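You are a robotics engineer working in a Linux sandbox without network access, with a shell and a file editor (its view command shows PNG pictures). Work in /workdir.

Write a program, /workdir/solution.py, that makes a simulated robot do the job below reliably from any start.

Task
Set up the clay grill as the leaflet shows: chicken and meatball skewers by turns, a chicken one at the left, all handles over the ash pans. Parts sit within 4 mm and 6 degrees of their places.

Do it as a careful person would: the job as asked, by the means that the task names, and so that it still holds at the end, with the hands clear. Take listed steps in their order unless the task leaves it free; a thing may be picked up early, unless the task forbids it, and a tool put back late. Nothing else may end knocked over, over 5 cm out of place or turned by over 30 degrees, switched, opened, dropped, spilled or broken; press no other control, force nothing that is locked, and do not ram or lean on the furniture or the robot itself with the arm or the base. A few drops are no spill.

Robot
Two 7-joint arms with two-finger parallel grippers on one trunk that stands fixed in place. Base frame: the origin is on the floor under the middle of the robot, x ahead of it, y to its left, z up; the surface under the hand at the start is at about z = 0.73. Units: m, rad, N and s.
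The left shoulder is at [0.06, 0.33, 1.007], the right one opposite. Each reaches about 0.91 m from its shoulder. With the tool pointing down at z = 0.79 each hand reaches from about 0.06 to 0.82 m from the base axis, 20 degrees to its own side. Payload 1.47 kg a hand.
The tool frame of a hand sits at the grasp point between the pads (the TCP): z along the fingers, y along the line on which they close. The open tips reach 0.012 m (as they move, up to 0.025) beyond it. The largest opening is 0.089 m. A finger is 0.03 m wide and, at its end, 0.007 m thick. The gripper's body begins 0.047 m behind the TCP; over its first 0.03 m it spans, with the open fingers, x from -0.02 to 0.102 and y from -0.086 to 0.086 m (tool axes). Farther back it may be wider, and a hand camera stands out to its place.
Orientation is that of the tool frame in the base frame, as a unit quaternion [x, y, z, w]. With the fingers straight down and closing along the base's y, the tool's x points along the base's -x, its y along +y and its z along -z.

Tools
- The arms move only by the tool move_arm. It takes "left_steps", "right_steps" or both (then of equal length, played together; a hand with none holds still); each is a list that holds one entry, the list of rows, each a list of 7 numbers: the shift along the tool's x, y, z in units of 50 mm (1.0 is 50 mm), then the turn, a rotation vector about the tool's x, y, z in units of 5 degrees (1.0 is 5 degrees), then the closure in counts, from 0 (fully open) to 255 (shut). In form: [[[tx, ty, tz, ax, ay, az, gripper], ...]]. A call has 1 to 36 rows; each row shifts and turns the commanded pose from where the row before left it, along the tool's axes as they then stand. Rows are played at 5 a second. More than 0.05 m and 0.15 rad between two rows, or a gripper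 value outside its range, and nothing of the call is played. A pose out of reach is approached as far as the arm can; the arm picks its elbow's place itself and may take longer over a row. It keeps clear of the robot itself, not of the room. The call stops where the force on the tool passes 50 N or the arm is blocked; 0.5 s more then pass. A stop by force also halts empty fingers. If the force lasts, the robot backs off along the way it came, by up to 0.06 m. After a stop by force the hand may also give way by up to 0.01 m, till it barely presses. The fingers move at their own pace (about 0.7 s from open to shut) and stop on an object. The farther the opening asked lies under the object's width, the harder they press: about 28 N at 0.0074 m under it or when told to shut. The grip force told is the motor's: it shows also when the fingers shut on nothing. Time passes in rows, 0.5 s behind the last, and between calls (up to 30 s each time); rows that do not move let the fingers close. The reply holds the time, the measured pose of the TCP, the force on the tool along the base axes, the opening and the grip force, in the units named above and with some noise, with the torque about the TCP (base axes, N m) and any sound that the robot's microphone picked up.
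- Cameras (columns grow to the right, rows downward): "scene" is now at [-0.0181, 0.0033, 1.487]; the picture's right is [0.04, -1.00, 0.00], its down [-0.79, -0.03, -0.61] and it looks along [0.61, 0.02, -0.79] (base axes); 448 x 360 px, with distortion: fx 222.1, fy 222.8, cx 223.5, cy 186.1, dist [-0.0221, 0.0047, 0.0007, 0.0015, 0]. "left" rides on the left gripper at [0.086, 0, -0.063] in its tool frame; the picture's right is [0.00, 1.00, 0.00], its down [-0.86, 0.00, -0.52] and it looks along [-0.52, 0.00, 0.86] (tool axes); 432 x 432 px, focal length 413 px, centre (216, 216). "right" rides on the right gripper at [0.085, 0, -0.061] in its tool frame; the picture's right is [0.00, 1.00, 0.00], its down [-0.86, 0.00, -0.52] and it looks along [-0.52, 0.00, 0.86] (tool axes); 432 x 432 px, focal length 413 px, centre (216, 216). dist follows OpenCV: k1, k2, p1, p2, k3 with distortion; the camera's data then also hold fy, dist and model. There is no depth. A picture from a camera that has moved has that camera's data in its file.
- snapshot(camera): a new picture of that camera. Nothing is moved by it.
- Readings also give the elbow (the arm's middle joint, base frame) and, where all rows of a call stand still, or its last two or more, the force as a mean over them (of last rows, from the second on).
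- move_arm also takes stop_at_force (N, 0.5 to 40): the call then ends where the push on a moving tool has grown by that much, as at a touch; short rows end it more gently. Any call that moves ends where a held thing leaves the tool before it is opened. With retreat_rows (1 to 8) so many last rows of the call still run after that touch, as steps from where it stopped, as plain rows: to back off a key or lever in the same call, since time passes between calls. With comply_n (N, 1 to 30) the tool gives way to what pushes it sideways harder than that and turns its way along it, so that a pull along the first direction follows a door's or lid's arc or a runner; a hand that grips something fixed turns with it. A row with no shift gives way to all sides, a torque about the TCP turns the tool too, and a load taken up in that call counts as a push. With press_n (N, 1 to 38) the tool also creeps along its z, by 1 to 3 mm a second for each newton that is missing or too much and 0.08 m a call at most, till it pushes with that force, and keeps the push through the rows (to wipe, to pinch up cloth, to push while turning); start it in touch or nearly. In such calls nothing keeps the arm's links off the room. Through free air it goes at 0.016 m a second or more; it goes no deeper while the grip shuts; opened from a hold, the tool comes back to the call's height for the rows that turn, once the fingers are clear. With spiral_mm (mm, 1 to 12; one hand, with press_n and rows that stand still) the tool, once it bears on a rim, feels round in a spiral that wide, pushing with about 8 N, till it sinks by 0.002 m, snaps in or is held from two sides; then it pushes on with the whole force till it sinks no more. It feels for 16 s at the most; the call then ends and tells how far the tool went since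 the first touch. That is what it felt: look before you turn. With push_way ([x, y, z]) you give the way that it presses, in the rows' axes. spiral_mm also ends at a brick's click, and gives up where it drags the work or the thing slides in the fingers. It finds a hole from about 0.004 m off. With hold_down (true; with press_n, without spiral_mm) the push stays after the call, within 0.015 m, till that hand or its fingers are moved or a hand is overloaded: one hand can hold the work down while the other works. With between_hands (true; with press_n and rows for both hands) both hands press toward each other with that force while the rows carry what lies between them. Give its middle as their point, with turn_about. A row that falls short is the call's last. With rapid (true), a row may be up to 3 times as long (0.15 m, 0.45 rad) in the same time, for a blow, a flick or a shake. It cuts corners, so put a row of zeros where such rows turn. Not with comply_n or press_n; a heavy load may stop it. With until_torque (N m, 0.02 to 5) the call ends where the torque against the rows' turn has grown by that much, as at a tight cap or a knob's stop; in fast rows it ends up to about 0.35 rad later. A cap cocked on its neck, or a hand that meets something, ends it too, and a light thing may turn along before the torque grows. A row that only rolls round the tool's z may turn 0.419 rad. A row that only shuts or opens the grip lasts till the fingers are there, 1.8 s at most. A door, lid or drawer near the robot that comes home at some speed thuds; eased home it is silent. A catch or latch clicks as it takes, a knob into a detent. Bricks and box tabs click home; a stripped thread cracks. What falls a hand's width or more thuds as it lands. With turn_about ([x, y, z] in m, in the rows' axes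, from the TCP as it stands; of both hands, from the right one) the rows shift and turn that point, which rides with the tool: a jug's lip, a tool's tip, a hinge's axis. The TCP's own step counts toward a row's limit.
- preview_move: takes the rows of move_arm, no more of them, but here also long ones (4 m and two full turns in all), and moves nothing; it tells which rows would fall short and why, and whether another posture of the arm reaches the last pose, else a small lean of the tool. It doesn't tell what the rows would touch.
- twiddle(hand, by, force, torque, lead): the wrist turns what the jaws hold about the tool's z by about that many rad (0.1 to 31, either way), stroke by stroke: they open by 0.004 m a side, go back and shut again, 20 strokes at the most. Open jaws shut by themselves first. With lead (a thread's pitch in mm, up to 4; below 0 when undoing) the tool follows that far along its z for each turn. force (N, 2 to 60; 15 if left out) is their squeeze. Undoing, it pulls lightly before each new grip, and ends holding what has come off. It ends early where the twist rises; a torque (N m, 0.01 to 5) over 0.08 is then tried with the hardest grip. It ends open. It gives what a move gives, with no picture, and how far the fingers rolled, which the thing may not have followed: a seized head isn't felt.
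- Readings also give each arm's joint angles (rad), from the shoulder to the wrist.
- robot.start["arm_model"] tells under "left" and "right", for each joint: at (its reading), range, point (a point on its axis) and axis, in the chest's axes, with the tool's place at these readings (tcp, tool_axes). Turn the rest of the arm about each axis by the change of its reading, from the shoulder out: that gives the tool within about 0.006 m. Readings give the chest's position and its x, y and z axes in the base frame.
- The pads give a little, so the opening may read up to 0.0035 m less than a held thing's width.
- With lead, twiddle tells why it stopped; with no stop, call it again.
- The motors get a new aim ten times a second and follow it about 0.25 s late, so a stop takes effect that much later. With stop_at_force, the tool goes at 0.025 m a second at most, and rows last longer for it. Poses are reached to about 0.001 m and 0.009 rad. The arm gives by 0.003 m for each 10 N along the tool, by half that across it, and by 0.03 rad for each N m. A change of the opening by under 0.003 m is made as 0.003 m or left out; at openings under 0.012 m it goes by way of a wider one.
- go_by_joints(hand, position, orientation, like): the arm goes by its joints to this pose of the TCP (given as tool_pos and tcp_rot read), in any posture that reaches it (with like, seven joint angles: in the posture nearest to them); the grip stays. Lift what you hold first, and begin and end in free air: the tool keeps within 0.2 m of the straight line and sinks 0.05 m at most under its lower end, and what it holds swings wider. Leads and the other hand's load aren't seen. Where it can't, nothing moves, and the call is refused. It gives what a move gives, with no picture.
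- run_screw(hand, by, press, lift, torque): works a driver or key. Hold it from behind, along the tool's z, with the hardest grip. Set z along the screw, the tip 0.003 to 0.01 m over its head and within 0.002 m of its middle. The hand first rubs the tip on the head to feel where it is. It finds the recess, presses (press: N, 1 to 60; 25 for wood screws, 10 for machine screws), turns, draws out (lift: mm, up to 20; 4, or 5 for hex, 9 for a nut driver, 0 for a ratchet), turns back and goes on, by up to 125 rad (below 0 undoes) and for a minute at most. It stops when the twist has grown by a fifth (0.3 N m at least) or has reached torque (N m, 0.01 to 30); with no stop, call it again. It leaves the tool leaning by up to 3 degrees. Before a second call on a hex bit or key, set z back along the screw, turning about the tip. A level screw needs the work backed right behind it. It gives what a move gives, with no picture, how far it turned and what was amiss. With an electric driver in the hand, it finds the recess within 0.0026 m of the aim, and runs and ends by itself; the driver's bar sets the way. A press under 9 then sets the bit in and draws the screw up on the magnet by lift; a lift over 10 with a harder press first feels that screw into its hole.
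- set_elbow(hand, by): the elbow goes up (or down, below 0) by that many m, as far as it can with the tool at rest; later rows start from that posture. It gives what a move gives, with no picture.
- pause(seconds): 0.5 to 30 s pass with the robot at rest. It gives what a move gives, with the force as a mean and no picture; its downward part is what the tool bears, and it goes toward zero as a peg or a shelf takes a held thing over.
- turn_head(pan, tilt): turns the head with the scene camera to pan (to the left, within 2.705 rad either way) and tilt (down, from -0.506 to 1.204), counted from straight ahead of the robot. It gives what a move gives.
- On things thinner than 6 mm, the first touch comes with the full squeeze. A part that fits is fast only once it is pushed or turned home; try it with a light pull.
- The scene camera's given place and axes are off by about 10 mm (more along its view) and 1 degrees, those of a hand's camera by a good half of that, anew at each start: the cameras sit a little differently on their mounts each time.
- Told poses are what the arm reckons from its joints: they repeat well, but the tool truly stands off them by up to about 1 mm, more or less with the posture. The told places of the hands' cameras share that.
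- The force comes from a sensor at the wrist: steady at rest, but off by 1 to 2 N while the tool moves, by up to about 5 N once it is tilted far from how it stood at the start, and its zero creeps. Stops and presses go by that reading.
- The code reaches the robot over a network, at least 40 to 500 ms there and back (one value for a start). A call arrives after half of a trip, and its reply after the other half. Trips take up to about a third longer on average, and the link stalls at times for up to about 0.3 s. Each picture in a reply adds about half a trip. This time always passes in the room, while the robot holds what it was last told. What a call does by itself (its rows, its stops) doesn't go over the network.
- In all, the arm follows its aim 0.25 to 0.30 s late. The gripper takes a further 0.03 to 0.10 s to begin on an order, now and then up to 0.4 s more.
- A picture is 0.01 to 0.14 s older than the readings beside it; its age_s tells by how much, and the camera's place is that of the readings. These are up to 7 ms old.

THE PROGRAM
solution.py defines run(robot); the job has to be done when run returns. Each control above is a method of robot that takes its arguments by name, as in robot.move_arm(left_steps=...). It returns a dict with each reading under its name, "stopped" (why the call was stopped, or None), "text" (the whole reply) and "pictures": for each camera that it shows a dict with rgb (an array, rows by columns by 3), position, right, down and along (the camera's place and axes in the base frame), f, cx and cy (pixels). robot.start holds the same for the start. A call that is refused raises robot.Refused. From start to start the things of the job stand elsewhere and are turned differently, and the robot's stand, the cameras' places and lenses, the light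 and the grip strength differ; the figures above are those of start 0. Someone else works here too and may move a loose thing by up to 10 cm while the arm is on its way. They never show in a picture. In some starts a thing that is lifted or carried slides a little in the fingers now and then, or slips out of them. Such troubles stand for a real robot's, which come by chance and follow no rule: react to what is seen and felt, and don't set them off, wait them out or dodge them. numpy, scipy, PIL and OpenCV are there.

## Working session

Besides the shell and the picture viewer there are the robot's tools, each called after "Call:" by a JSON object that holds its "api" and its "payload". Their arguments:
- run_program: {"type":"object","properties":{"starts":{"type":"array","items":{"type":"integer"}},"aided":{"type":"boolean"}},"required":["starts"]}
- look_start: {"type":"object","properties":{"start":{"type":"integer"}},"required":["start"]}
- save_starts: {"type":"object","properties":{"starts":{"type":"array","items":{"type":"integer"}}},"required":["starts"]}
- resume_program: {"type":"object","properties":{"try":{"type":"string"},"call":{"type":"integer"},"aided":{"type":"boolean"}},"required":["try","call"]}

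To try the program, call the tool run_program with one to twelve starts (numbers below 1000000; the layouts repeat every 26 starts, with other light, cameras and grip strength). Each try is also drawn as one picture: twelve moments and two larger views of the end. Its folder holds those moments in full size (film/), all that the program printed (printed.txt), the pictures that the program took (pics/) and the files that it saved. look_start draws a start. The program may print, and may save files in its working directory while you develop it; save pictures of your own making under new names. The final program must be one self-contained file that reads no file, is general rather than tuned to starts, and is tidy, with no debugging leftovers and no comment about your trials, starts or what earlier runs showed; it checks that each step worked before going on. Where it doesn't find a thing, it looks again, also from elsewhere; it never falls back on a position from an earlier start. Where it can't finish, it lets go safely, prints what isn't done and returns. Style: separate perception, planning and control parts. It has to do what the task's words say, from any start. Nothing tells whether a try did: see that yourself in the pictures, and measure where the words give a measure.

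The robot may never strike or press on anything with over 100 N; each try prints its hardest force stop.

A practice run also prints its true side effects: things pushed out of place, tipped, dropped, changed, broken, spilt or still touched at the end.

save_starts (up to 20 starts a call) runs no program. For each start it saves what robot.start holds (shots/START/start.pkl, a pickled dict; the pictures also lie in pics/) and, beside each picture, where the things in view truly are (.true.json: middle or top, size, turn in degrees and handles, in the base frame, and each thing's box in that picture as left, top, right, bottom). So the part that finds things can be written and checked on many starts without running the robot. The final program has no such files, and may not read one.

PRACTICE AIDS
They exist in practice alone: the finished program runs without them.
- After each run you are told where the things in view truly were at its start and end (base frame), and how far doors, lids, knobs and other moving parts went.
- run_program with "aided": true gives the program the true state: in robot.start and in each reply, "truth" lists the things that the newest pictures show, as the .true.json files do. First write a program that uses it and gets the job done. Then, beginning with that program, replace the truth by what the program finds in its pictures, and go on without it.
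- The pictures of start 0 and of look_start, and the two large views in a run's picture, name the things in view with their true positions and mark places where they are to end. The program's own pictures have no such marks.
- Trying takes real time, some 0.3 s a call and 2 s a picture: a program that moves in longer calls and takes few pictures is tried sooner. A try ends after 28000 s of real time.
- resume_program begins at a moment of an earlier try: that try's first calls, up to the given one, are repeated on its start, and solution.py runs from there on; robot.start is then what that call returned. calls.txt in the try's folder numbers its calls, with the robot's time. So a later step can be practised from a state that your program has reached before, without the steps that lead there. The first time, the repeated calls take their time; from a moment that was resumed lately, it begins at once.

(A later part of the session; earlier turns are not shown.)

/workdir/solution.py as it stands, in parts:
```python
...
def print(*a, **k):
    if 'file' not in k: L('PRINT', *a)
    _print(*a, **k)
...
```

```bash
cd /workdir; cat src/c_perception.py; cat dev/build.py
```

```text
# ------------------------------------------------------------------------------------------------
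# Perception
# ------------------------------------------------------------------------------------------------

EDGE_BINS = 8
FAINT_EDGE = 0.045
FEW_POINTS = 30


def soft(value, start, end):
    """Rises from 0 at start to 1 at end."""
    return np.clip((value - start) / (end - start), 0, 1)


def on_edge(misses, strengths):
    return (np.abs(misses) < 1.2) & (strengths > FAINT_EDGE)


def picture_pose(picture):
    pose = shift(*np.array(picture["position"]) * 1000)
    axes = np.array([picture["right"], picture["down"], picture["along"]]).T
    pose[:3, :3] = Rotation.from_matrix(axes).as_matrix()
    return pose


class Camera:
    """A hand camera. mount is its told place in the tool frame, error leads on to its true place."""

    def __init__(self, picture, tool):
        self.mount = inv(tool) @ picture_pose(picture)
        self.error = np.eye(4)
        self.calibrated = False


class View:
    """One picture of a hand camera, taken with the tool at rest at that position."""

    def __init__(self, picture, camera, position, opening):
        self.camera, self.opening = camera, opening
        self.tool = picture_pose(picture) @ inv(camera.mount)
        self.tool[:3, 3] = position
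        self.told = self.tool @ camera.mount
        self.focal = picture["f"]
        self.centre = np.array([picture["cx"], picture["cy"]]) - 0.5
        self.image = cv2.GaussianBlur(np.asarray(picture["rgb"], np.float32), (0, 0), 0.7)
        self.size = np.array(self.image.shape[1::-1])
        self._masks = {}

    @property
    def eye(self):
        return self.told @ self.camera.error

    def project(self, points):
        eye = self.eye
        local = (points - eye[:3, 3]) @ eye[:3, :3]
        return local[..., :2] / np.maximum(local[..., 2:], 1.0) * self.focal + self.centre

    def shows(self, pixels):
        """Which of these pixels lie in the picture and not on the fingers."""
        margin = 7 if self.camera.calibrated else 25
        if margin not in self._masks:
            mask = np.zeros(self.image.shape[:2], np.uint8)
            for body in finger_bodies(self.opening):
                outline = cv2.convexHull(self.project(carry(self.tool, body)).round().astype(np.int32))
                cv2.fillConvexPoly(mask, outline, 1)
            mask = cv2.dilate(mask, np.ones((2 * margin + 1,) * 2, np.uint8))
            self._masks[margin] = np.pad(mask[4:-4, 4:-4] == 0, 4)
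        column, row = np.moveaxis(np.clip(pixels + 0.5, 0, self.size - 1).astype(int), -1, 0)
        return self._masks[margin][row, column]

    @cached_property
    def colours(self):
        """For each colour name, how well each pixel has it. The table, the least red thing, is the reference."""
        logs = np.log(self.image + 4)
        red, blue, light = logs[..., 0] - logs[..., 1], logs[..., 2] - logs[..., 1], logs.mean(2)
        lit = light > np.median(light) - 0.5
        table = lit & (red < np.percentile(red[lit], 4) + 0.09)
        red, blue, light = (value - np.median(value[table]) for value in (red, blue, light))
        grey = soft(red, 0.03, 0.09) * soft(blue, 0.04, 0.12)
        tan = soft(red, 0.12, 0.19) * soft(blue, 0.16, 0.10)
        return {"black": soft(light, -0.25, -0.5) * grey,
                "steel": grey * soft(red, 0.26, 0.2) * soft(light, -0.45, -0.25),
                "knob": soft(red, 0.18, 0.3) * soft(light, -0.3, -0.6),
                "wood": tan * soft(red, 0.34, 0.29) * soft(light, 0.1, 0.3) * soft(blue, -0.2, -0.12),
                "tan": tan * soft(light, -0.45, -0.25),
                "meat": soft(red, 0.4, 0.52),
                "leek": soft(red, 0.18, 0.1) * soft(blue, -0.08, -0.17)}

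    @cached_property
    def edge_distances(self):
        """For each direction, how far each pixel is from an edge that runs in it."""
        logs = np.log(cv2.GaussianBlur(self.image, (0, 0), 0.7) + 20)
        along_x, along_y = (cv2.Sobel(logs, cv2.CV_32F, *order) / 4 for order in ((1, 0), (0, 1)))
        strongest = (along_x ** 2 + along_y ** 2).argmax(2)[..., None]
        along_x, along_y = (np.take_along_axis(g, strongest, 2)[..., 0] for g in (along_x, along_y))
        edges = cv2.Canny((along_x * 1000).astype(np.int16), (along_y * 1000).astype(np.int16),
                          700 * FAINT_EDGE, 1400 * FAINT_EDGE, L2gradient=True) > 0
        direction = np.arctan2(along_y, along_x)
        maps = []
        for angle in np.arange(EDGE_BINS) * np.pi / EDGE_BINS:
            wanted = edges & (np.abs(np.cos(direction - angle)) > 0.93)
            maps.append(cv2.distanceTransform(np.uint8(~wanted), cv2.DIST_L2, 3).clip(0, 255).astype(np.uint8))
        return np.array(maps)

    def outline(self, shape, pose, others):
        """The shape's edge points that this view should show, and their normals in the picture."""
        points = carry(pose, shape.points)
        pixels = self.project(points)
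        along = self.project(points + shape.directions @ pose[:3, :3].T) - pixels
        length = norm(along, axis=1)
        scale = self.focal / norm(points - self.eye[:3, 3], axis=1)
        seen = np.flatnonzero(self.shows(pixels) & (length > 0.3 * scale))
        for solid, place, swell in [(shape.solid, pose, -0.15)] + [(t.shape.solid, t.pose, 0.0) for t in others]:
            back = inv(place)
            seen = seen[~solid.hides(carry(back, points[seen]), carry(back, self.eye[:3, 3]), swell)]
        return shape.points[seen], along[seen, ::-1] * [1, -1] / length[seen, None]

    def nearest_edges(self, pixels, normals, reach):
        """How far along its normal the best edge is from each pixel, and how strong it is."""
        offsets = np.arange(-np.ceil(reach) - 2, np.ceil(reach) + 2.1, 0.5)
        line = pixels[:, None] + offsets[:, None] * normals[:, None]
        tangents = normals[:, None, ::-1] * [1, -1]
        profile = np.mean([cv2.remap(self.image, (line + side * tangents).astype(np.float32), None, cv2.INTER_LINEAR,
                                     borderMode=cv2.BORDER_REPLICATE) for side in (-2, -1, 0, 1, 2)], axis=0)
        slope = np.sqrt(((profile[:, 4:] - profile[:, :-4]) ** 2).mean(2)) / (profile.mean((1, 2))[:, None] + 20)
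        before, here, after = slope[:, :-2], slope[:, 1:-1], slope[:, 2:]
        offsets = offsets[3:-3]
        merit = np.where((here >= before) & (here > after), np.sqrt(here) * np.exp(-0.5 * (offsets / reach) ** 2), 0)
        rows, best = np.arange(len(pixels)), merit.argmax(1)
        before, here, after = before[rows, best], here[rows, best], after[rows, best]
        fine = 0.25 * (before - after) / np.minimum(before - 2 * here + after, -1e-9)
        return offsets[best] + fine.clip(-0.5, 0.5), np.where(merit[rows, best] > 0, here, 0)


@dataclass
class Fit:
    """A pose found in pictures.

    match is the share of its edge points that lie on an edge. weakest is that share among the
    points that fix it in one direction: it is low for a long thing that lies off lengthwise.
    """
    pose: np.ndarray
    match: float
    weakest: float
    points: int

    @property
    def fair(self):
        return self.match > 0.5

    @property
    def firm(self):
        return self.fair and self.weakest > 0.45 and self.points >= FEW_POINTS


def search_pose(shape, frame, guess, spread, views, others):
    """A rough search round the guess, by steps in the given frame; returns the best step."""
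    targets = []
    for view in views:
        points, normals = view.outline(shape, guess, others)
        keep = np.unique(np.linspace(0, len(points) - 1, min(len(points), 150)).astype(int))
        bins = np.round(np.arctan2(normals[keep, 1], normals[keep, 0]) / np.pi * EDGE_BINS).astype(int) % EDGE_BINS
        targets.append((view, carry(inv(frame) @ guess, points[keep]), bins))
    random = np.random.default_rng(0)
    best = np.zeros((1, 6))
    for scatter, cap, keep in ((1.0, 8, 30), (0.35, 6, 15), (0.15, 4, 6), (0.06, 3, 1)):
        steps = np.vstack([best, np.resize(best, (700, 6)) + random.normal(size=(700, 6)) * spread * scatter])
        moves = frame @ pose_of(steps)
        cost, count = np.zeros(len(steps)), 1
        for view, points, bins in targets:
            pixels = view.project(points @ moves[:, :3, :3].transpose(0, 2, 1) + moves[:, None, :3, 3])
            column, row = np.moveaxis(np.clip(pixels + 0.5, 0, view.size - 1).astype(int), -1, 0)
            distances = np.minimum(view.edge_distances[bins, row, column], cap) / cap
            cost += np.where(view.shows(pixels), distances, 0.7).sum(1)
            count += len(points)
        cost = cost / count + 0.004 * ((steps / np.maximum(spread, 1e-6)) ** 2).sum(1)
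        best = steps[cost.argsort()[:keep]]
    return best[0]


def locate(shape, guess, views, spread, others=(), frame=None):
    """Fits the shape's edges to the views.

    spread tells how far off the guess may be: three shifts and three turns in the given frame,
    by default the guess's own axes at the shape's middle. others may hide parts of it.
    """
    frame = guess @ shift(*shape.middle) if frame is None else frame
    spread, local = np.array(spread, float), inv(frame) @ guess
    step = search_pose(shape, frame, guess, spread, views, others)
    free = np.flatnonzero(spread)
    nudges = np.eye(6)[free] * 0.01
    for reach in (4, 3, 2, 1.5, 1.5):
        poses = frame @ pose_of(np.vstack([step, step + nudges])) @ local
        slopes, misses, strengths = [], [], []
        for view in views:
            points, normals = view.outline(shape, poses[0], others)
            if len(points):
                pixels = np.array([view.project(carry(pose, points)) for pose in poses])
                miss, strength = view.nearest_edges(pixels[0], normals, reach)
                slopes.append(((pixels[1:] - pixels[0]) * normals).sum(2).T / 0.01)
                misses.append(miss)
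                strengths.append(strength)
        if not slopes:
            return Fit(guess, 0.0, 0.0, 0)
        slopes, misses, strengths = map(np.concatenate, (slopes, misses, strengths))
        trust = soft(strengths, 0.4 * FAINT_EDGE, 4 * FAINT_EDGE) / 2
        change, prior = np.zeros(len(free)), spread[free] ** -2.0
        for _ in range(5):
            weights = trust / (1 + ((misses - slopes @ change) / (reach / 3)) ** 2)
            change = np.linalg.solve(slopes.T * weights @ slopes + np.diag(prior),
                                     slopes.T * weights @ misses - prior * step[free])
        step[free] += change
    hits = on_edge(misses - slopes @ change, strengths)
    leverage = slopes[:, (free < 3) & (spread[free] >= 1)] ** 2
    weakest = 1 - (~hits @ leverage / (leverage.sum(0) + leverage.max(initial=1e-9))).max(initial=0)
    return Fit(frame @ pose_of(step) @ local, hits.mean(), weakest, len(hits))


def calibrate(camera, views, grill):
    """Finds the camera's true place on the hand from views of the grill; returns the grill's fit."""
    rim = shift(z=100)
    for spread in ((6, 6, 4, 0.6, 0.6, 1.0), (1, 1, 1, 0.3, 0.3, 0.3)):
        fits = [(view, locate(GRILL, grill, [view], spread)) for view in views]
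        sightings = [(view.told, inv(view.eye) @ fit.pose @ rim) for view, fit in fits if fit.match > 0.35]
        if len(sightings) < 3:
            return None

        def misfit(unknown):
            error, back = pose_of(unknown[:6]), inv(shift(*unknown[6:9]) @ turn(z=unknown[9]) @ rim)
            gaps = [step_of(back @ told @ error @ seen) / [0.4, 0.4, 0.5, 0.2, 0.2, 0.1] for told, seen in sightings]
            return np.r_[np.ravel(gaps), unknown[:6] / [5, 5, 5, 0.6, 0.6, 0.6], unknown[8] - TABLE_Z]

        start = np.r_[step_of(camera.error), grill[:3, 3], yaw_of(grill)]
        unknown = least_squares(misfit, start, loss="soft_l1", f_scale=2.0).x
        camera.error, grill = pose_of(unknown[:6]), shift(*unknown[6:9]) @ turn(z=unknown[9])
        camera.calibrated = True
    return locate(GRILL, grill, views, (0.5, 0.5, 0.5, 0, 0, 0.2))


class TopView:
    """The views' colours as seen straight from above, on a level plane."""
    CELL = 3.0
    LOW, HIGH = np.array([240.0, -720.0]), np.array([1080.0, 780.0])

    def __init__(self, views, height, others=()):
        xs, ys = (np.arange(low, high, self.CELL) for low, high in zip(self.LOW, self.HIGH))
        points = np.dstack([*np.meshgrid(xs, ys), np.full((len(ys), len(xs)), height)])
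        nearest = np.full(points.shape[:2], np.inf)
        self.colours = {}
        for view in views:
            pixels = view.project(points)
            slant = np.where(view.shows(pixels), norm(points[..., :2] - view.eye[:2, 3], axis=2), np.inf)
            for thing in others:
                outline = cv2.convexHull(view.project(thing.corners).astype(np.int32))
                cover = cv2.fillConvexPoly(np.zeros(view.image.shape[:2], np.uint8), outline, 1)
                slant[cv2.remap(cover, pixels.astype(np.float32), None, cv2.INTER_NEAREST) > 0] = np.inf
            better = slant < nearest
            nearest[better] = slant[better]
            for name, image in view.colours.items():
                seen = cv2.remap(image.astype(np.float32), pixels.astype(np.float32), None, cv2.INTER_LINEAR)
                self.colours[name] = np.where(better, seen, self.colours.get(name, np.float32(0)))

    def candidates(self, shape, count):
        """The places (x, y, yaw, score) where the shape's marks fit best."""
        if not self.colours:
            return []
        reach = max(norm(box(xs, ys, 0), axis=1).max() for _, _, xs, ys in shape.marks)
        half = int(reach / self.CELL) + 2
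        stencils = {}
        for colour, weight, xs, ys in shape.marks:
            (x0, y0, _), (x1, y1, _) = box(xs, ys, 0)[[0, -1]] / self.CELL
            cells = np.arange(-half, half + 1)
            cover = np.outer(*(soft(cells - low, -0.5, 0.5) * soft(high - cells, -0.5, 0.5)
                               for low, high in ((y0, y1), (x0, x1))))
            stencils[colour] = stencils.get(colour, 0) + weight * cover / cover.sum()
        yaws = np.arange(-shape.yaw_span / 2, shape.yaw_span / 2, np.clip(360 / reach, 2.5, 10))
        best = best_yaw = None
        for yaw in yaws:
            spin = cv2.getRotationMatrix2D((half, half), -yaw, 1)
            score = sum(cv2.filter2D(self.colours[colour], -1, cv2.warpAffine(stencil, spin, stencil.shape),
                                     borderType=cv2.BORDER_CONSTANT) for colour, stencil in stencils.items())
            best_yaw = np.full(score.shape, yaw) if best is None else np.where(score > best, yaw, best_yaw)
            best = score if best is None else np.maximum(score, best)
        found = []
        for _ in range(count):
            row, column = np.unravel_index(best.argmax(), best.shape)
            found.append((*(self.LOW + self.CELL * np.array([column, row])), best_yaw[row, column], best[row, column]))
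            cv2.circle(best, (int(column), int(row)), 8, -1, -1)
        return found


def overlap(one, other):
    """Whether two things would take up the same room."""
    points = carry(inv(other.pose) @ one.pose, one.shape.solid.inner_points)
    same_kind = one.shape is other.shape and norm(one.middle - other.middle) < 20
    return same_kind or other.shape.solid.gap_to(points, 0) < -1.5


def opaque(shape, fit, views, others):
    """Whether the fit hides what lies behind it. One that has merely caught on the others' edges does not."""
    back, shown = inv(fit.pose), []
    for view, other in product(views, others):
        eye = carry(back, view.eye[:3, 3])
        if shape.solid.hides(carry(back @ other.pose, other.shape.points), eye, -1.5).any():
            points, normals = view.outline(other.shape, other.pose, [t for t in others if t is not other])
            hidden = shape.solid.hides(carry(back @ other.pose, points), eye, -1.5)
            if hidden.any():
                pixels = view.project(carry(other.pose, points[hidden]))
                shown += list(on_edge(*view.nearest_edges(pixels, normals[hidden], 1.5)))
    return len(shown) < 8 or np.mean(shown) < fit.match - 0.15


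def find(shape, views, count, known, level=TABLE_Z):
    """Up to count things of that shape which lie at that level and are not among the known ones."""
    higher = [thing for thing in known if thing.top > level + 2]
    tall = [thing for thing in higher if thing.top > level + 40]
    top = TopView(views, level + shape.height, higher)
    fits = []
    for x, y, yaw, score in top.candidates(shape, count + 3):
        if score > 0.25:
            near = sorted(views, key=lambda view: norm(view.eye[:2, 3] - [x, y]))[:4]
            wide = max(1, shape.radius / 70)
            for rest in filter(upright, shape.rests):
                guess = shift(x, y, level) @ turn(z=yaw) @ rest
                fit = locate(shape, guess, near, (4 * wide, 4 * wide, 0, 0, 0, 6 / wide), tall, frame=guess)
                fits.append((fit.match + score, fit))
    found = []
    for _, fit in sorted(fits, key=lambda pair: -pair[0]):
        thing = Thing(shape, fit.pose)
        if len(found) < count and fit.match > 0.3 and not any(overlap(thing, t) for t in known + found):
            found.append(thing)
    return found


def hunt(shape, views, known):
    """A thing of that shape that may lie anyhow: tipped over, askew or on top of others; or None."""
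    twins = [thing for thing in known if thing.shape is shape]
    best, most = None, 0
    for level in TABLE_Z + np.linspace(0, GRILL.solid.high[2], 5):
        for x, y, yaw, _ in TopView(views, level + shape.height, twins).candidates(shape, 3):
            for rest in shape.rests:
                guess = shift(x, y, level) @ turn(z=yaw) @ rest
                fit = locate(shape, guess, views, (10, 10, 10, 10, 10, 10), known)
                thing, merit = Thing(shape, fit.pose), fit.points * (fit.match - 0.4)
                clash = any(overlap(thing, other) for other in known)
                if fit.firm and merit > most and not clash and opaque(shape, fit, views, known):
                    best, most = thing, merit
    return best


import sys,glob
src=''.join(open(f).read() for f in sorted(glob.glob('/workdir/src/[a-z]_*.py'))).rstrip()+'\n'
open('/workdir/dev/sol.py','w').write(src)
if len(sys.argv)>1:
    extra=''.join('\n\n'+open('/workdir/dev/'+a).read() for a in sys.argv[1:] if a!='final')
    open('/workdir/solution.py','w').write(src+extra)
```

```bash
cd /workdir/dev; python3 build.py final; cd ..; python3 -m pyflakes solution.py 2>&1 | head; awk 'length>120' solution.py | head; wc -l solution.py; grep -n 'open(\|truth\|pickle\|start [0-9]\|TODO\|debug' solution.py | head
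python3 - <<'E'
import ast,re,collections
src=open('/workdir/solution.py').read(); t=ast.parse(src)
names=set()
for n in ast.walk(t):
    if isinstance(n,(ast.FunctionDef,ast.ClassDef)): names.add(n.name)
    if isinstance(n,ast.Name) and isinstance(n.ctx,ast.Store): names.add(n.id)
    if isinstance(n,ast.Attribute) and isinstance(n.ctx,ast.Store): names.add(n.attr)
    if isinstance(n,ast.alias): names.add(n.asname or n.name)
    if isinstance(n,ast.arg): names.add(n.arg)
for k in sorted(names):
    if len(re.findall(r'\b'+re.escape(k)+r'\b',src))<2: print('unused',k)
E
```

```text
python3.13: No module named pyflakes
1768 solution.py
1000:        slides = [(self._way_to_open(thing, way), way) for way in ways]
1010:    def _way_to_open(self, thing, forward):
```

```bash
cd /workdir; cp solution.py tmp/final_023.py
```

```text
(no output)
```

Call:
{"api": "run_program", "payload": {"starts": [13,14,15,16,17,18,19,20,21,22,23,24]}}

```text
start 13: the program ran to its end; ended at 922 s after 440 calls; force stops 0; side effects: none; picture: runs/023_start13/film.png
truly, at the start (base frame, m): clay grill middle [0.638, 0.037, 0.787], turned -90.0 degrees; ash pan middle [0.717, 0.514, 0.742], turned -99.0 degrees; fire grate middle [0.904, 0.356, 0.74], turned -101.0 degrees; charcoal stick middle [0.762, 0.214, 0.744], turned -105.0 degrees; charcoal stick middle [0.791, 0.284, 0.744], turned -80.0 degrees; charcoal stick middle [0.761, 0.397, 0.744], turned -91.0 degrees; skewer rail middle [0.397, 0.165, 0.741], turned -67.0 degrees; ash pan middle [0.584, -0.427, 0.742], turned -101.0 degrees; fire grate middle [0.765, -0.407, 0.74], turned -104.0 degrees; charcoal stick middle [0.768, -0.081, 0.744], turned -110.0 degrees; charcoal stick middle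 [0.755, -0.162, 0.744], turned -93.0 degrees; charcoal stick middle [0.779, -0.254, 0.744], turned -90.0 degrees; skewer rail middle [0.463, -0.148, 0.741], turned -79.0 degrees; chicken skewer middle [0.606, 0.376, 0.748], turned -85.0 degrees; meatball skewer middle [0.607, -0.171, 0.748], turned -83.0 degrees; chicken skewer middle [0.611, 0.323, 0.748], turned -85.0 degrees
truly, at the end (base frame, m): clay grill middle [0.638, 0.037, 0.787], turned -90.0 degrees; ash pan middle [0.612, 0.103, 0.777], turned -90.0 degrees; fire grate middle [0.638, 0.104, 0.8], turned -90.0 degrees; charcoal stick middle [0.638, 0.063, 0.811], turned 90.0 degrees; charcoal stick middle [0.638, 0.144, 0.811], turned 90.0 degrees; charcoal stick middle [0.638, 0.104, 0.811], turned 90.0 degrees; skewer rail middle [0.593, 0.038, 0.846], turned -90.0 degrees; ash pan middle [0.612, -0.03, 0.777], turned -90.0 degrees; fire grate middle [0.639, -0.03, 0.8], turned -90.0 degrees; charcoal stick middle [0.638, 0.009, 0.811], turned 90.0 degrees; charcoal stick middle [0.638, -0.071, 0.811], turned -90.0 degrees; charcoal stick middle [0.638, -0.031, 0.811], turned 90.0 degrees; skewer rail middle [0.684, 0.037, 0.846], turned -90.0 degrees; chicken skewer middle [0.625, 0.147, 0.85], turned -91.0 degrees; meatball skewer middle [0.623, -0.073, 0.85], turned -90.0 degrees; chicken skewer middle [0.623, 0.058, 0.85], turned -90.0 degrees
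The grill is set up.

start 14: the program ran to its end; ended at 836 s after 441 calls; force stops 0; side effects: none; picture: runs/023_start14/film.png
truly, at the start (base frame, m): clay grill middle [0.605, 0.055, 0.787], turned -88.0 degrees; ash pan middle [0.52, 0.505, 0.742], turned -102.0 degrees; fire grate middle [0.839, 0.494, 0.74], turned -67.0 degrees; charcoal stick middle [0.767, 0.27, 0.744], turned -90.0 degrees; charcoal stick middle [0.75, 0.335, 0.744], turned -114.0 degrees; skewer rail middle [0.425, 0.172, 0.741], turned -76.0 degrees; ash pan middle [0.51, -0.409, 0.742], turned -91.0 degrees; fire grate middle [0.798, -0.382, 0.74], turned -73.0 degrees; charcoal stick middle [0.851, -0.105, 0.744], turned -76.0 degrees; charcoal stick middle [0.842, -0.19, 0.744], turned -84.0 degrees; skewer rail middle [0.466, -0.122, 0.741], turned -89.0 degrees; chicken skewer middle [0.614, 0.376, 0.748], turned -90.0 degrees; meatball skewer middle [0.618, -0.171, 0.748], turned -100.0 degrees; chicken skewer middle [0.614, 0.322, 0.748], turned -90.0 degrees; meatball skewer middle [0.609, -0.224, 0.748], turned -100.0 degrees; chicken skewer middle [0.614, 0.268, 0.748], turned -90.0 degrees
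truly, at the end (base frame, m): clay grill middle [0.605, 0.055, 0.787], turned -88.0 degrees; ash pan middle [0.576, 0.122, 0.777], turned -88.0 degrees; fire grate middle [0.603, 0.122, 0.8], turned -87.0 degrees; charcoal stick middle [0.603, 0.082, 0.811], turned -87.0 degrees; charcoal stick middle [0.6, 0.161, 0.811], turned -88.0 degrees; charcoal stick middle [0.602, 0.122, 0.811], turned 92.0 degrees; skewer rail middle [0.559, 0.054, 0.846], turned -87.0 degrees; ash pan middle [0.582, -0.013, 0.777], turned -87.0 degrees; fire grate middle [0.609, -0.013, 0.8], turned -88.0 degrees; charcoal stick middle [0.605, 0.028, 0.811], turned 93.0 degrees; charcoal stick middle [0.609, -0.053, 0.811], turned 93.0 degrees; charcoal stick middle [0.608, -0.013, 0.811], turned 93.0 degrees; skewer rail middle [0.652, 0.057, 0.846], turned -88.0 degrees; chicken skewer middle [0.584, 0.165, 0.85], turned -87.0 degrees; meatball skewer middle [0.594, -0.056, 0.85], turned -87.0 degrees; chicken skewer middle [0.589, 0.076, 0.85], turned -88.0 degrees
right ash pan: it is not where it was
The grill is set up.

start 15: the program ran to its end; ended at 920 s after 522 calls; force stops 0; side effects: none; picture: runs/023_start15/film.png
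truly, at the start (base frame, m): clay grill middle [0.602, 0.039, 0.787], turned -94.0 degrees; ash pan middle [0.544, 0.455, 0.742], turned -95.0 degrees; fire grate middle [0.758, 0.5, 0.74], turned -96.0 degrees; charcoal stick middle [0.771, 0.222, 0.744], turned -80.0 degrees; charcoal stick middle [0.829, 0.281, 0.744], turned -106.0 degrees; charcoal stick middle [0.814, 0.367, 0.744], turned -68.0 degrees; skewer rail middle [0.444, 0.097, 0.741], turned -85.0 degrees; ash pan middle [0.595, -0.392, 0.742], turned -77.0 degrees; fire grate middle [0.763, -0.419, 0.74], turned -108.0 degrees; charcoal stick middle [0.752, -0.095, 0.744], turned -80.0 degrees; charcoal stick middle [0.757, -0.196, 0.744], turned -96.0 degrees; charcoal stick middle [0.867, -0.252, 0.744], turned -76.0 degrees; skewer rail middle [0.386, -0.052, 0.741], turned -84.0 degrees; chicken skewer middle [0.608, 0.354, 0.748], turned -88.0 degrees; meatball skewer middle [0.626, -0.165, 0.748], turned -92.0 degrees; chicken skewer middle [0.61, 0.3, 0.748], turned -88.0 degrees
truly, at the end (base frame, m): clay grill middle [0.602, 0.039, 0.787], turned -94.0 degrees; ash pan middle [0.581, 0.107, 0.777], turned -94.0 degrees; fire grate middle [0.608, 0.106, 0.8], turned -94.0 degrees; charcoal stick middle [0.604, 0.065, 0.811], turned -94.0 degrees; charcoal stick middle [0.61, 0.146, 0.811], turned 86.0 degrees; charcoal stick middle [0.607, 0.106, 0.811], turned 86.0 degrees; skewer rail middle [0.555, 0.042, 0.846], turned -94.0 degrees; ash pan middle [0.571, -0.027, 0.777], turned -94.0 degrees; fire grate middle [0.598, -0.029, 0.8], turned -94.0 degrees; charcoal stick middle [0.599, 0.012, 0.811], turned -94.0 degrees; charcoal stick middle [0.595, -0.067, 0.811], turned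 -94.0 degrees; charcoal stick middle [0.597, -0.028, 0.811], turned 86.0 degrees; skewer rail middle [0.648, 0.036, 0.846], turned -94.0 degrees; chicken skewer middle [0.594, 0.149, 0.85], turned -95.0 degrees; meatball skewer middle [0.579, -0.07, 0.85], turned -94.0 degrees; chicken skewer middle [0.589, 0.062, 0.85], turned -94.0 degrees
right ash pan: it is not where it was
charcoal stick 3: it slipped out of the fingers
charcoal stick 4: it slipped out of the fingers
charcoal stick 6: it slipped out of the fingers
rear rail: it does not go in
The grill is set up.

start 16: the program ran to its end; ended at 843 s after 450 calls; force stops 0; side effects: none; picture: runs/023_start16/film.png
truly, at the start (base frame, m): clay grill middle [0.632, 0.042, 0.787], turned -92.0 degrees; ash pan middle [0.55, 0.496, 0.742], turned -113.0 degrees; fire grate middle [0.761, 0.506, 0.74], turned -93.0 degrees; charcoal stick middle [0.759, 0.296, 0.744], turned -111.0 degrees; charcoal stick middle [0.752, 0.404, 0.744], turned -93.0 degrees; skewer rail middle [0.415, 0.193, 0.741], turned -96.0 degrees; ash pan middle [0.536, -0.393, 0.742], turned -76.0 degrees; fire grate middle [0.9, -0.275, 0.74], turned -106.0 degrees; charcoal stick middle [0.815, -0.15, 0.744], turned -99.0 degrees; charcoal stick middle [0.777, -0.207, 0.744], turned -95.0 degrees; charcoal stick middle [0.78, -0.271, 0.744], turned -51.0 degrees; skewer rail middle [0.451, -0.114, 0.741], turned -117.0 degrees; chicken skewer middle [0.602, 0.373, 0.748], turned -89.0 degrees; meatball skewer middle [0.626, -0.179, 0.748], turned -90.0 degrees; chicken skewer middle [0.603, 0.32, 0.748], turned -89.0 degrees; meatball skewer middle [0.626, -0.233, 0.748], turned -90.0 degrees
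truly, at the end (base frame, m): clay grill middle [0.632, 0.042, 0.787], turned -92.0 degrees; ash pan middle [0.609, 0.111, 0.777], turned -92.0 degrees; fire grate middle [0.635, 0.109, 0.8], turned -92.0 degrees; charcoal stick middle [0.633, 0.07, 0.811], turned 88.0 degrees; charcoal stick middle [0.636, 0.15, 0.811], turned 88.0 degrees; charcoal stick middle [0.635, 0.109, 0.811], turned 88.0 degrees; skewer rail middle [0.586, 0.044, 0.846], turned -92.0 degrees; ash pan middle [0.603, -0.024, 0.777], turned -92.0 degrees; fire grate middle [0.63, -0.024, 0.8], turned -92.0 degrees; charcoal stick middle [0.631, 0.016, 0.811], turned 88.0 degrees; charcoal stick middle [0.628, -0.064, 0.811], turned 88.0 degrees; charcoal stick middle [0.63, -0.024, 0.811], turned 88.0 degrees; skewer rail middle [0.678, 0.041, 0.846], turned -92.0 degrees; chicken skewer middle [0.62, 0.153, 0.85], turned -92.0 degrees; meatball skewer middle [0.613, -0.067, 0.85], turned -92.0 degrees; chicken skewer middle [0.617, 0.065, 0.85], turned -92.0 degrees
left ash pan: it slipped out of the fingers
right fire grate: it slipped out of the fingers
The grill is set up.

start 17: the program ran to its end; ended at 844 s after 482 calls; force stops 0; side effects: none; picture: runs/023_start17/film.png
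truly, at the start (base frame, m): clay grill middle [0.632, 0.033, 0.787], turned -94.0 degrees; ash pan middle [0.648, 0.483, 0.742], turned -78.0 degrees; fire grate middle [0.868, 0.479, 0.74], turned -99.0 degrees; charcoal stick middle [0.775, 0.228, 0.744], turned -90.0 degrees; charcoal stick middle [0.857, 0.28, 0.744], turned -109.0 degrees; charcoal stick middle [0.772, 0.291, 0.744], turned -114.0 degrees; skewer rail middle [0.407, 0.149, 0.741], turned -76.0 degrees; ash pan middle [0.493, -0.399, 0.742], turned -110.0 degrees; fire grate middle [0.761, -0.404, 0.74], turned -110.0 degrees; charcoal stick middle [0.766, -0.179, 0.744], turned -78.0 degrees; charcoal stick middle [0.793, -0.263, 0.744], turned -96.0 degrees; skewer rail middle [0.459, -0.143, 0.741], turned -80.0 degrees; chicken skewer middle [0.6, 0.358, 0.748], turned -87.0 degrees; meatball skewer middle [0.622, -0.178, 0.748], turned -91.0 degrees; chicken skewer middle [0.603, 0.304, 0.748], turned -87.0 degrees; meatball skewer middle [0.621, -0.232, 0.748], turned -91.0 degrees
truly, at the end (base frame, m): clay grill middle [0.632, 0.033, 0.787], turned -94.0 degrees; ash pan middle [0.61, 0.101, 0.777], turned -94.0 degrees; fire grate middle [0.636, 0.1, 0.8], turned -94.0 degrees; charcoal stick middle [0.633, 0.06, 0.811], turned 86.0 degrees; charcoal stick middle [0.639, 0.141, 0.811], turned 86.0 degrees; charcoal stick middle [0.636, 0.1, 0.811], turned 87.0 degrees; skewer rail middle [0.585, 0.036, 0.846], turned -94.0 degrees; ash pan middle [0.601, -0.031, 0.777], turned -94.0 degrees; fire grate middle [0.628, -0.034, 0.8], turned -94.0 degrees; charcoal stick middle [0.631, 0.007, 0.811], turned -94.0 degrees; charcoal stick middle [0.624, -0.074, 0.811], turned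 -94.0 degrees; charcoal stick middle [0.627, -0.033, 0.811], turned 86.0 degrees; skewer rail middle [0.677, 0.031, 0.846], turned -94.0 degrees; chicken skewer middle [0.625, 0.144, 0.85], turned -94.0 degrees; meatball skewer middle [0.609, -0.075, 0.85], turned -94.0 degrees; chicken skewer middle [0.62, 0.057, 0.85], turned -94.0 degrees
charcoal stick 4: it slipped out of the fingers
charcoal stick 5: it slipped out of the fingers
The grill is set up.

start 18: the program ran to its end; ended at 788 s after 443 calls; force stops 0; side effects: none; picture: runs/023_start18/film.png
truly, at the start (base frame, m): clay grill middle [0.625, 0.054, 0.787], turned -93.0 degrees; ash pan middle [0.596, 0.484, 0.742], turned -89.0 degrees; fire grate middle [0.811, 0.491, 0.74], turned -120.0 degrees; charcoal stick middle [0.771, 0.309, 0.744], turned -95.0 degrees; charcoal stick middle [0.757, 0.374, 0.744], turned -69.0 degrees; skewer rail middle [0.44, 0.192, 0.741], turned -99.0 degrees; ash pan middle [0.587, -0.372, 0.742], turned -87.0 degrees; fire grate middle [0.792, -0.417, 0.74], turned -88.0 degrees; charcoal stick middle [0.766, -0.131, 0.744], turned -92.0 degrees; charcoal stick middle [0.766, -0.198, 0.744], turned -123.0 degrees; charcoal stick middle [0.891, -0.227, 0.744], turned -112.0 degrees; skewer rail middle [0.5, -0.011, 0.741], turned -87.0 degrees; chicken skewer middle [0.614, 0.376, 0.748], turned -94.0 degrees; meatball skewer middle [0.633, -0.159, 0.748], turned -90.0 degrees; chicken skewer middle [0.61, 0.322, 0.748], turned -94.0 degrees; meatball skewer middle [0.633, -0.213, 0.748], turned -90.0 degrees
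truly, at the end (base frame, m): clay grill middle [0.625, 0.054, 0.787], turned -93.0 degrees; ash pan middle [0.603, 0.123, 0.777], turned -93.0 degrees; fire grate middle [0.629, 0.121, 0.8], turned -93.0 degrees; charcoal stick middle [0.627, 0.081, 0.811], turned 87.0 degrees; charcoal stick middle [0.631, 0.161, 0.811], turned 87.0 degrees; charcoal stick middle [0.629, 0.122, 0.811], turned -93.0 degrees; skewer rail middle [0.672, 0.053, 0.846], turned -93.0 degrees; ash pan middle [0.596, -0.011, 0.777], turned -93.0 degrees; fire grate middle [0.623, -0.013, 0.8], turned -93.0 degrees; charcoal stick middle [0.625, 0.027, 0.811], turned -93.0 degrees; charcoal stick middle [0.62, -0.054, 0.811], turned 86.0 degrees; charcoal stick middle [0.622, -0.013, 0.811], turned -93.0 degrees; skewer rail middle [0.579, 0.057, 0.846], turned -93.0 degrees; chicken skewer middle [0.616, 0.165, 0.85], turned -93.0 degrees; meatball skewer middle [0.606, -0.055, 0.85], turned -93.0 degrees; chicken skewer middle [0.611, 0.077, 0.85], turned -93.0 degrees
charcoal stick 3: it is not where it was
front rail: the fingers met something on their way
The grill is set up.

start 19: the program ran to its end; ended at 812 s after 435 calls; force stops 0; side effects: none; picture: runs/023_start19/film.png
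truly, at the start (base frame, m): clay grill middle [0.622, 0.062, 0.787], turned -85.0 degrees; ash pan middle [0.533, 0.512, 0.742], turned -122.0 degrees; fire grate middle [0.819, 0.483, 0.74], turned -113.0 degrees; charcoal stick middle [0.761, 0.232, 0.744], turned -58.0 degrees; charcoal stick middle [0.733, 0.35, 0.744], turned -96.0 degrees; skewer rail middle [0.431, 0.086, 0.741], turned -78.0 degrees; ash pan middle [0.529, -0.408, 0.742], turned -104.0 degrees; fire grate middle [0.757, -0.415, 0.74], turned -94.0 degrees; charcoal stick middle [0.781, -0.135, 0.744], turned -89.0 degrees; charcoal stick middle [0.764, -0.2, 0.744], turned -71.0 degrees; charcoal stick middle [0.848, -0.253, 0.744], turned -115.0 degrees; skewer rail middle [0.498, -0.122, 0.741], turned -91.0 degrees; chicken skewer middle [0.596, 0.384, 0.748], turned -89.0 degrees; meatball skewer middle [0.613, -0.176, 0.748], turned -91.0 degrees; chicken skewer middle [0.597, 0.33, 0.748], turned -89.0 degrees; meatball skewer middle [0.612, -0.23, 0.748], turned -91.0 degrees
truly, at the end (base frame, m): clay grill middle [0.622, 0.062, 0.787], turned -85.0 degrees; ash pan middle [0.59, 0.126, 0.777], turned -85.0 degrees; fire grate middle [0.616, 0.128, 0.8], turned -85.0 degrees; charcoal stick middle [0.62, 0.089, 0.811], turned -85.0 degrees; charcoal stick middle [0.612, 0.168, 0.811], turned -84.0 degrees; charcoal stick middle [0.615, 0.128, 0.811], turned 95.0 degrees; skewer rail middle [0.576, 0.059, 0.846], turned -85.0 degrees; ash pan middle [0.602, -0.006, 0.777], turned -85.0 degrees; fire grate middle [0.629, -0.004, 0.8], turned -85.0 degrees; charcoal stick middle [0.624, 0.036, 0.811], turned 95.0 degrees; charcoal stick middle [0.632, -0.045, 0.811], turned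 95.0 degrees; charcoal stick middle [0.628, -0.004, 0.811], turned 95.0 degrees; skewer rail middle [0.668, 0.067, 0.846], turned -85.0 degrees; chicken skewer middle [0.597, 0.171, 0.85], turned -85.0 degrees; meatball skewer middle [0.617, -0.05, 0.85], turned -85.0 degrees; chicken skewer middle [0.604, 0.082, 0.85], turned -85.0 degrees
right ash pan: it is not where it was
The grill is set up.

start 20: the program ran to its end; ended at 925 s after 517 calls; force stops 0; side effects: none; picture: runs/023_start20/film.png
truly, at the start (base frame, m): clay grill middle [0.647, 0.049, 0.787], turned -93.0 degrees; ash pan middle [0.588, 0.513, 0.742], turned -117.0 degrees; fire grate middle [0.753, 0.498, 0.74], turned -82.0 degrees; charcoal stick middle [0.756, 0.255, 0.744], turned -89.0 degrees; charcoal stick middle [0.766, 0.311, 0.744], turned -86.0 degrees; charcoal stick middle [0.755, 0.375, 0.744], turned -98.0 degrees; skewer rail middle [0.47, 0.219, 0.741], turned -92.0 degrees; ash pan middle [0.511, -0.417, 0.742], turned -119.0 degrees; fire grate middle [0.877, -0.285, 0.74], turned -115.0 degrees; charcoal stick middle [0.77, -0.152, 0.744], turned -88.0 degrees; charcoal stick middle [0.75, -0.213, 0.744], turned -93.0 degrees; charcoal stick middle [0.761, -0.295, 0.744], turned -90.0 degrees; skewer rail middle [0.431, -0.06, 0.741], turned -92.0 degrees; chicken skewer middle [0.617, 0.376, 0.748], turned -94.0 degrees; meatball skewer middle [0.619, -0.175, 0.748], turned -94.0 degrees; chicken skewer middle [0.613, 0.322, 0.748], turned -94.0 degrees
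truly, at the end (base frame, m): clay grill middle [0.647, 0.049, 0.787], turned -93.0 degrees; ash pan middle [0.625, 0.116, 0.777], turned -93.0 degrees; fire grate middle [0.651, 0.116, 0.8], turned -93.0 degrees; charcoal stick middle [0.649, 0.075, 0.811], turned 87.0 degrees; charcoal stick middle [0.652, 0.155, 0.811], turned -93.0 degrees; charcoal stick middle [0.651, 0.116, 0.811], turned -92.0 degrees; skewer rail middle [0.693, 0.048, 0.846], turned -93.0 degrees; ash pan middle [0.619, -0.018, 0.777], turned -93.0 degrees; fire grate middle [0.644, -0.018, 0.8], turned -93.0 degrees; charcoal stick middle [0.646, 0.022, 0.811], turned 87.0 degrees; charcoal stick middle [0.643, -0.058, 0.811], turned -93.0 degrees; charcoal stick middle [0.645, -0.018, 0.811], turned 88.0 degrees; skewer rail middle [0.602, 0.052, 0.846], turned -93.0 degrees; chicken skewer middle [0.637, 0.16, 0.85], turned -93.0 degrees; meatball skewer middle [0.628, -0.06, 0.85], turned -93.0 degrees; chicken skewer middle [0.633, 0.072, 0.85], turned -93.0 degrees
charcoal stick 1: it slipped out of the fingers
charcoal stick 1: it slipped out of the fingers
charcoal stick 4: it slipped out of the fingers
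meatball skewer in notch 2: it is not where it was
The grill is set up.

start 21: the program ran to its end; ended at 754 s after 385 calls; force stops 0; side effects: none; picture: runs/023_start21/film.png
truly, at the start (base frame, m): clay grill middle [0.603, 0.031, 0.787], turned -93.0 degrees; ash pan middle [0.532, 0.497, 0.742], turned -84.0 degrees; fire grate middle [0.785, 0.477, 0.74], turned -85.0 degrees; charcoal stick middle [0.772, 0.155, 0.744], turned -70.0 degrees; charcoal stick middle [0.765, 0.308, 0.744], turned -96.0 degrees; charcoal stick middle [0.758, 0.365, 0.744], turned -80.0 degrees; skewer rail middle [0.445, 0.233, 0.741], turned -94.0 degrees; ash pan middle [0.614, -0.416, 0.742], turned -59.0 degrees; fire grate middle [0.884, -0.265, 0.74], turned -79.0 degrees; charcoal stick middle [0.757, -0.088, 0.744], turned -118.0 degrees; charcoal stick middle [0.756, -0.19, 0.744], turned -109.0 degrees; charcoal stick middle [0.774, -0.311, 0.744], turned -73.0 degrees; skewer rail middle [0.442, -0.078, 0.741], turned -75.0 degrees; chicken skewer middle [0.615, 0.37, 0.748], turned -86.0 degrees; meatball skewer middle [0.611, -0.17, 0.748], turned -89.0 degrees; chicken skewer middle [0.619, 0.316, 0.748], turned -86.0 degrees
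truly, at the end (base frame, m): clay grill middle [0.603, 0.031, 0.787], turned -93.0 degrees; ash pan middle [0.581, 0.1, 0.777], turned -93.0 degrees; fire grate middle [0.607, 0.098, 0.8], turned -93.0 degrees; charcoal stick middle [0.604, 0.058, 0.811], turned -92.0 degrees; charcoal stick middle [0.608, 0.138, 0.811], turned 88.0 degrees; charcoal stick middle [0.606, 0.098, 0.811], turned -93.0 degrees; skewer rail middle [0.649, 0.03, 0.846], turned -93.0 degrees; ash pan middle [0.574, -0.035, 0.777], turned -93.0 degrees; fire grate middle [0.601, -0.035, 0.8], turned -93.0 degrees; charcoal stick middle [0.602, 0.004, 0.811], turned -92.0 degrees; charcoal stick middle [0.599, -0.076, 0.811], turned -92.0 degrees; charcoal stick middle [0.6, -0.036, 0.811], turned 87.0 degrees; skewer rail middle [0.557, 0.034, 0.846], turned -93.0 degrees; chicken skewer middle [0.593, 0.142, 0.85], turned -93.0 degrees; meatball skewer middle [0.582, -0.078, 0.85], turned -93.0 degrees; chicken skewer middle [0.589, 0.054, 0.85], turned -93.0 degrees
The grill is set up.

start 22: the program ran to its end; ended at 848 s after 469 calls; force stops 0; side effects: none; picture: runs/023_start22/film.png
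truly, at the start (base frame, m): clay grill middle [0.615, 0.059, 0.787], turned -89.0 degrees; ash pan middle [0.607, 0.492, 0.742], turned -69.0 degrees; fire grate middle [0.88, 0.375, 0.74], turned -107.0 degrees; charcoal stick middle [0.763, 0.278, 0.744], turned -97.0 degrees; charcoal stick middle [0.766, 0.391, 0.744], turned -101.0 degrees; skewer rail middle [0.465, 0.215, 0.741], turned -99.0 degrees; ash pan middle [0.54, -0.35, 0.742], turned -89.0 degrees; fire grate middle [0.748, -0.42, 0.74], turned -86.0 degrees; charcoal stick middle [0.758, -0.065, 0.744], turned -64.0 degrees; charcoal stick middle [0.782, -0.211, 0.744], turned -87.0 degrees; charcoal stick middle [0.759, -0.312, 0.744], turned -82.0 degrees; skewer rail middle [0.44, -0.111, 0.741], turned -94.0 degrees; chicken skewer middle [0.633, 0.375, 0.748], turned -90.0 degrees; meatball skewer middle [0.622, -0.147, 0.748], turned -92.0 degrees; chicken skewer middle [0.633, 0.321, 0.748], turned -90.0 degrees; meatball skewer middle [0.62, -0.201, 0.748], turned -92.0 degrees
truly, at the end (base frame, m): clay grill middle [0.615, 0.059, 0.787], turned -89.0 degrees; ash pan middle [0.587, 0.125, 0.777], turned -89.0 degrees; fire grate middle [0.613, 0.126, 0.8], turned -89.0 degrees; charcoal stick middle [0.614, 0.085, 0.811], turned -88.0 degrees; charcoal stick middle [0.613, 0.165, 0.811], turned 92.0 degrees; charcoal stick middle [0.613, 0.127, 0.811], turned 91.0 degrees; skewer rail middle [0.569, 0.059, 0.846], turned -89.0 degrees; ash pan middle [0.59, -0.008, 0.777], turned -89.0 degrees; fire grate middle [0.618, -0.008, 0.8], turned -89.0 degrees; charcoal stick middle [0.615, 0.032, 0.811], turned 92.0 degrees; charcoal stick middle [0.617, -0.048, 0.811], turned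 92.0 degrees; charcoal stick middle [0.616, -0.008, 0.811], turned 91.0 degrees; skewer rail middle [0.661, 0.06, 0.846], turned -89.0 degrees; chicken skewer middle [0.597, 0.169, 0.85], turned -89.0 degrees; meatball skewer middle [0.602, -0.051, 0.85], turned -88.0 degrees; chicken skewer middle [0.599, 0.081, 0.85], turned -88.0 degrees
left ash pan: it slipped out of the fingers
charcoal stick 6: it is not where it was
rear rail: it slipped out of the fingers
The grill is set up.

start 23: the program ran to its end; ended at 818 s after 432 calls; force stops 0; side effects: none; picture: runs/023_start23/film.png
truly, at the start (base frame, m): clay grill middle [0.614, 0.039, 0.787], turned -88.0 degrees; ash pan middle [0.477, 0.483, 0.742], turned -108.0 degrees; fire grate middle [0.883, 0.473, 0.74], turned -103.0 degrees; charcoal stick middle [0.757, 0.311, 0.744], turned -75.0 degrees; charcoal stick middle [0.762, 0.393, 0.744], turned -73.0 degrees; skewer rail middle [0.402, 0.097, 0.741], turned -83.0 degrees; ash pan middle [0.592, -0.399, 0.742], turned -81.0 degrees; fire grate middle [0.812, -0.401, 0.74], turned -124.0 degrees; charcoal stick middle [0.766, -0.137, 0.744], turned -80.0 degrees; charcoal stick middle [0.749, -0.29, 0.744], turned -88.0 degrees; skewer rail middle [0.477, -0.093, 0.741], turned -95.0 degrees; chicken skewer middle [0.6, 0.358, 0.748], turned -81.0 degrees; meatball skewer middle [0.614, -0.174, 0.748], turned -96.0 degrees; chicken skewer middle [0.608, 0.305, 0.748], turned -81.0 degrees; meatball skewer middle [0.608, -0.228, 0.748], turned -96.0 degrees; chicken skewer middle [0.616, 0.252, 0.748], turned -81.0 degrees
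truly, at the end (base frame, m): clay grill middle [0.614, 0.039, 0.787], turned -88.0 degrees; ash pan middle [0.587, 0.106, 0.777], turned -88.0 degrees; fire grate middle [0.612, 0.105, 0.8], turned -88.0 degrees; charcoal stick middle [0.614, 0.066, 0.811], turned -88.0 degrees; charcoal stick middle [0.612, 0.146, 0.811], turned -89.0 degrees; charcoal stick middle [0.613, 0.107, 0.811], turned -88.0 degrees; skewer rail middle [0.568, 0.039, 0.846], turned -88.0 degrees; ash pan middle [0.59, -0.029, 0.777], turned -89.0 degrees; fire grate middle [0.617, -0.027, 0.8], turned -89.0 degrees; charcoal stick middle [0.615, 0.013, 0.811], turned -88.0 degrees; charcoal stick middle [0.618, -0.068, 0.811], turned 91.0 degrees; charcoal stick middle [0.617, -0.028, 0.811], turned -88.0 degrees; skewer rail middle [0.66, 0.041, 0.846], turned -88.0 degrees; chicken skewer middle [0.596, 0.149, 0.85], turned -89.0 degrees; meatball skewer middle [0.603, -0.072, 0.85], turned -89.0 degrees; chicken skewer middle [0.599, 0.061, 0.85], turned -88.0 degrees
charcoal stick 6: it is not where it was
The grill is set up.

start 24: the program ran to its end; ended at 748 s after 440 calls; force stops 0; side effects: none; picture: runs/023_start24/film.png
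truly, at the start (base frame, m): clay grill middle [0.622, 0.031, 0.787], turned -88.0 degrees; ash pan middle [0.541, 0.511, 0.742], turned -103.0 degrees; fire grate middle [0.812, 0.497, 0.74], turned -97.0 degrees; charcoal stick middle [0.752, 0.199, 0.744], turned -111.0 degrees; charcoal stick middle [0.755, 0.282, 0.744], turned -83.0 degrees; charcoal stick middle [0.801, 0.36, 0.744], turned -71.0 degrees; skewer rail middle [0.382, 0.086, 0.741], turned -72.0 degrees; ash pan middle [0.61, -0.383, 0.742], turned -88.0 degrees; fire grate middle [0.786, -0.363, 0.74], turned -95.0 degrees; charcoal stick middle [0.738, -0.186, 0.744], turned -91.0 degrees; charcoal stick middle [0.769, -0.257, 0.744], turned -93.0 degrees; skewer rail middle [0.473, -0.134, 0.741], turned -87.0 degrees; chicken skewer middle [0.612, 0.382, 0.748], turned -93.0 degrees; meatball skewer middle [0.601, -0.179, 0.748], turned -92.0 degrees; chicken skewer middle [0.609, 0.328, 0.748], turned -93.0 degrees; meatball skewer middle [0.599, -0.233, 0.748], turned -92.0 degrees
truly, at the end (base frame, m): clay grill middle [0.622, 0.031, 0.787], turned -88.0 degrees; ash pan middle [0.594, 0.097, 0.777], turned -88.0 degrees; fire grate middle [0.62, 0.098, 0.8], turned -88.0 degrees; charcoal stick middle [0.622, 0.058, 0.811], turned 91.0 degrees; charcoal stick middle [0.619, 0.137, 0.811], turned -88.0 degrees; charcoal stick middle [0.62, 0.099, 0.811], turned 92.0 degrees; skewer rail middle [0.575, 0.029, 0.846], turned -88.0 degrees; ash pan middle [0.599, -0.036, 0.777], turned -88.0 degrees; fire grate middle [0.624, -0.036, 0.8], turned -88.0 degrees; charcoal stick middle [0.624, 0.003, 0.811], turned -88.0 degrees; charcoal stick middle [0.625, -0.076, 0.811], turned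 -88.0 degrees; charcoal stick middle [0.624, -0.037, 0.811], turned -88.0 degrees; skewer rail middle [0.669, 0.032, 0.846], turned -88.0 degrees; chicken skewer middle [0.604, 0.141, 0.85], turned -88.0 degrees; meatball skewer middle [0.61, -0.08, 0.85], turned -88.0 degrees; chicken skewer middle [0.606, 0.052, 0.85], turned -88.0 degrees
left ash pan: it slipped out of the fingers
charcoal stick 6: it is not where it was
The grill is set up.
```

```bash
cd /workdir; ls runs/023_start15; ls runs/023_start15/film | head -20; ls runs/023_start15/pics | tail -6; cat dev/ev.py; tail -5 runs/023_start15/calls.txt | cut -c1-300
```

```text
calls.txt
film
film.png
pics
printed.txt
solution.py
00_0s.png
01_38s.png
02_78s.png
03_109s.png
04_158s.png
05_227s.png
06_316s.png
07_437s.png
08_603s.png
09_706s.png
10_827s.png
11_920s.png
560_right.json
560_right.png
567_right.json
567_right.png
574_right.json
574_right.png
# seat errors from the logged truth (aided runs): worst per kind, in the grill's frame
from rp import *
import sys
OFF={'ash pan':(50.5,12.25),'fire grate':(0,10),'charcoal stick':(0,14.3),'skewer rail':(0,11),'chicken skewer':(-14,10),'meatball skewer':(-14,10)}
def evaluate(run,full=False):
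    n=len(glob.glob(f'/workdir/runs/{run}/v*.pkl')); seats=leaflet_steps(); res={}
    g0=None
    for i in range(1,n+1):
        d=rd(run,i); t=d['truth'] or []
        g=[x for x in t if x['name']=='clay grill']
        mine=[x for x in d['things'] if x[0]=='grill']
        if not g or not mine: continue
        c=np.array(g[0]['centre'])*1e3; yaw=np.clip(yaw_of(mine[0][1]),g[0]['yaw']+89.5,g[0]['yaw']+90.5)
        G=shift(c[0],c[1],730)@turn(z=yaw)
        if g0 is None: g0=G
        for s in seats:
            ox,oz=OFF[s.shape.name]; want=carry(s.pose,np.array([ox,0,oz]))
            for x in t:
                if x['name']==s.shape.name:
                    e=carry(inv(G),np.array(x['centre'])*1e3)-want
                    if norm(e)<15 and x['centre'][2]>0.77: res[s.name]=(e,(x['yaw']+90-yaw+90)%180-90,x['tilt'])
    out=f'{run} n={len(res)} grill moved {step_of(inv(g0)@G)[[0,1,5]].round(1)}'
    for k in OFF:
        r=[(s.name,*res[s.name]) for s in seats if s.shape.name==k and s.name in res]
        if r:
            for w in (r if full else [max(r,key=lambda q:norm(q[1]))]): out+=f' | {k[:4]} {norm(w[1]):.1f}({w[1][0]:.0f},{w[1][1]:.0f},{w[1][2]:.0f})'
            a=max(abs(q[2]) for q in r); tl=max(abs((q[3]+30)%60-30) for q in r)
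            if a>1.5 or tl>1: out+=f' y{a:.0f} t{tl}'
    return out.replace('-0,','0,').replace('-0)','0)')
if __name__=='__main__':
    for run in sys.argv[1:]: print(evaluate(run))
518 912.0 s move_arm
519 915.0 s move_arm
520 916.1 s pause
521 916.2 s snapshot
522 920.3 s move_arm
```

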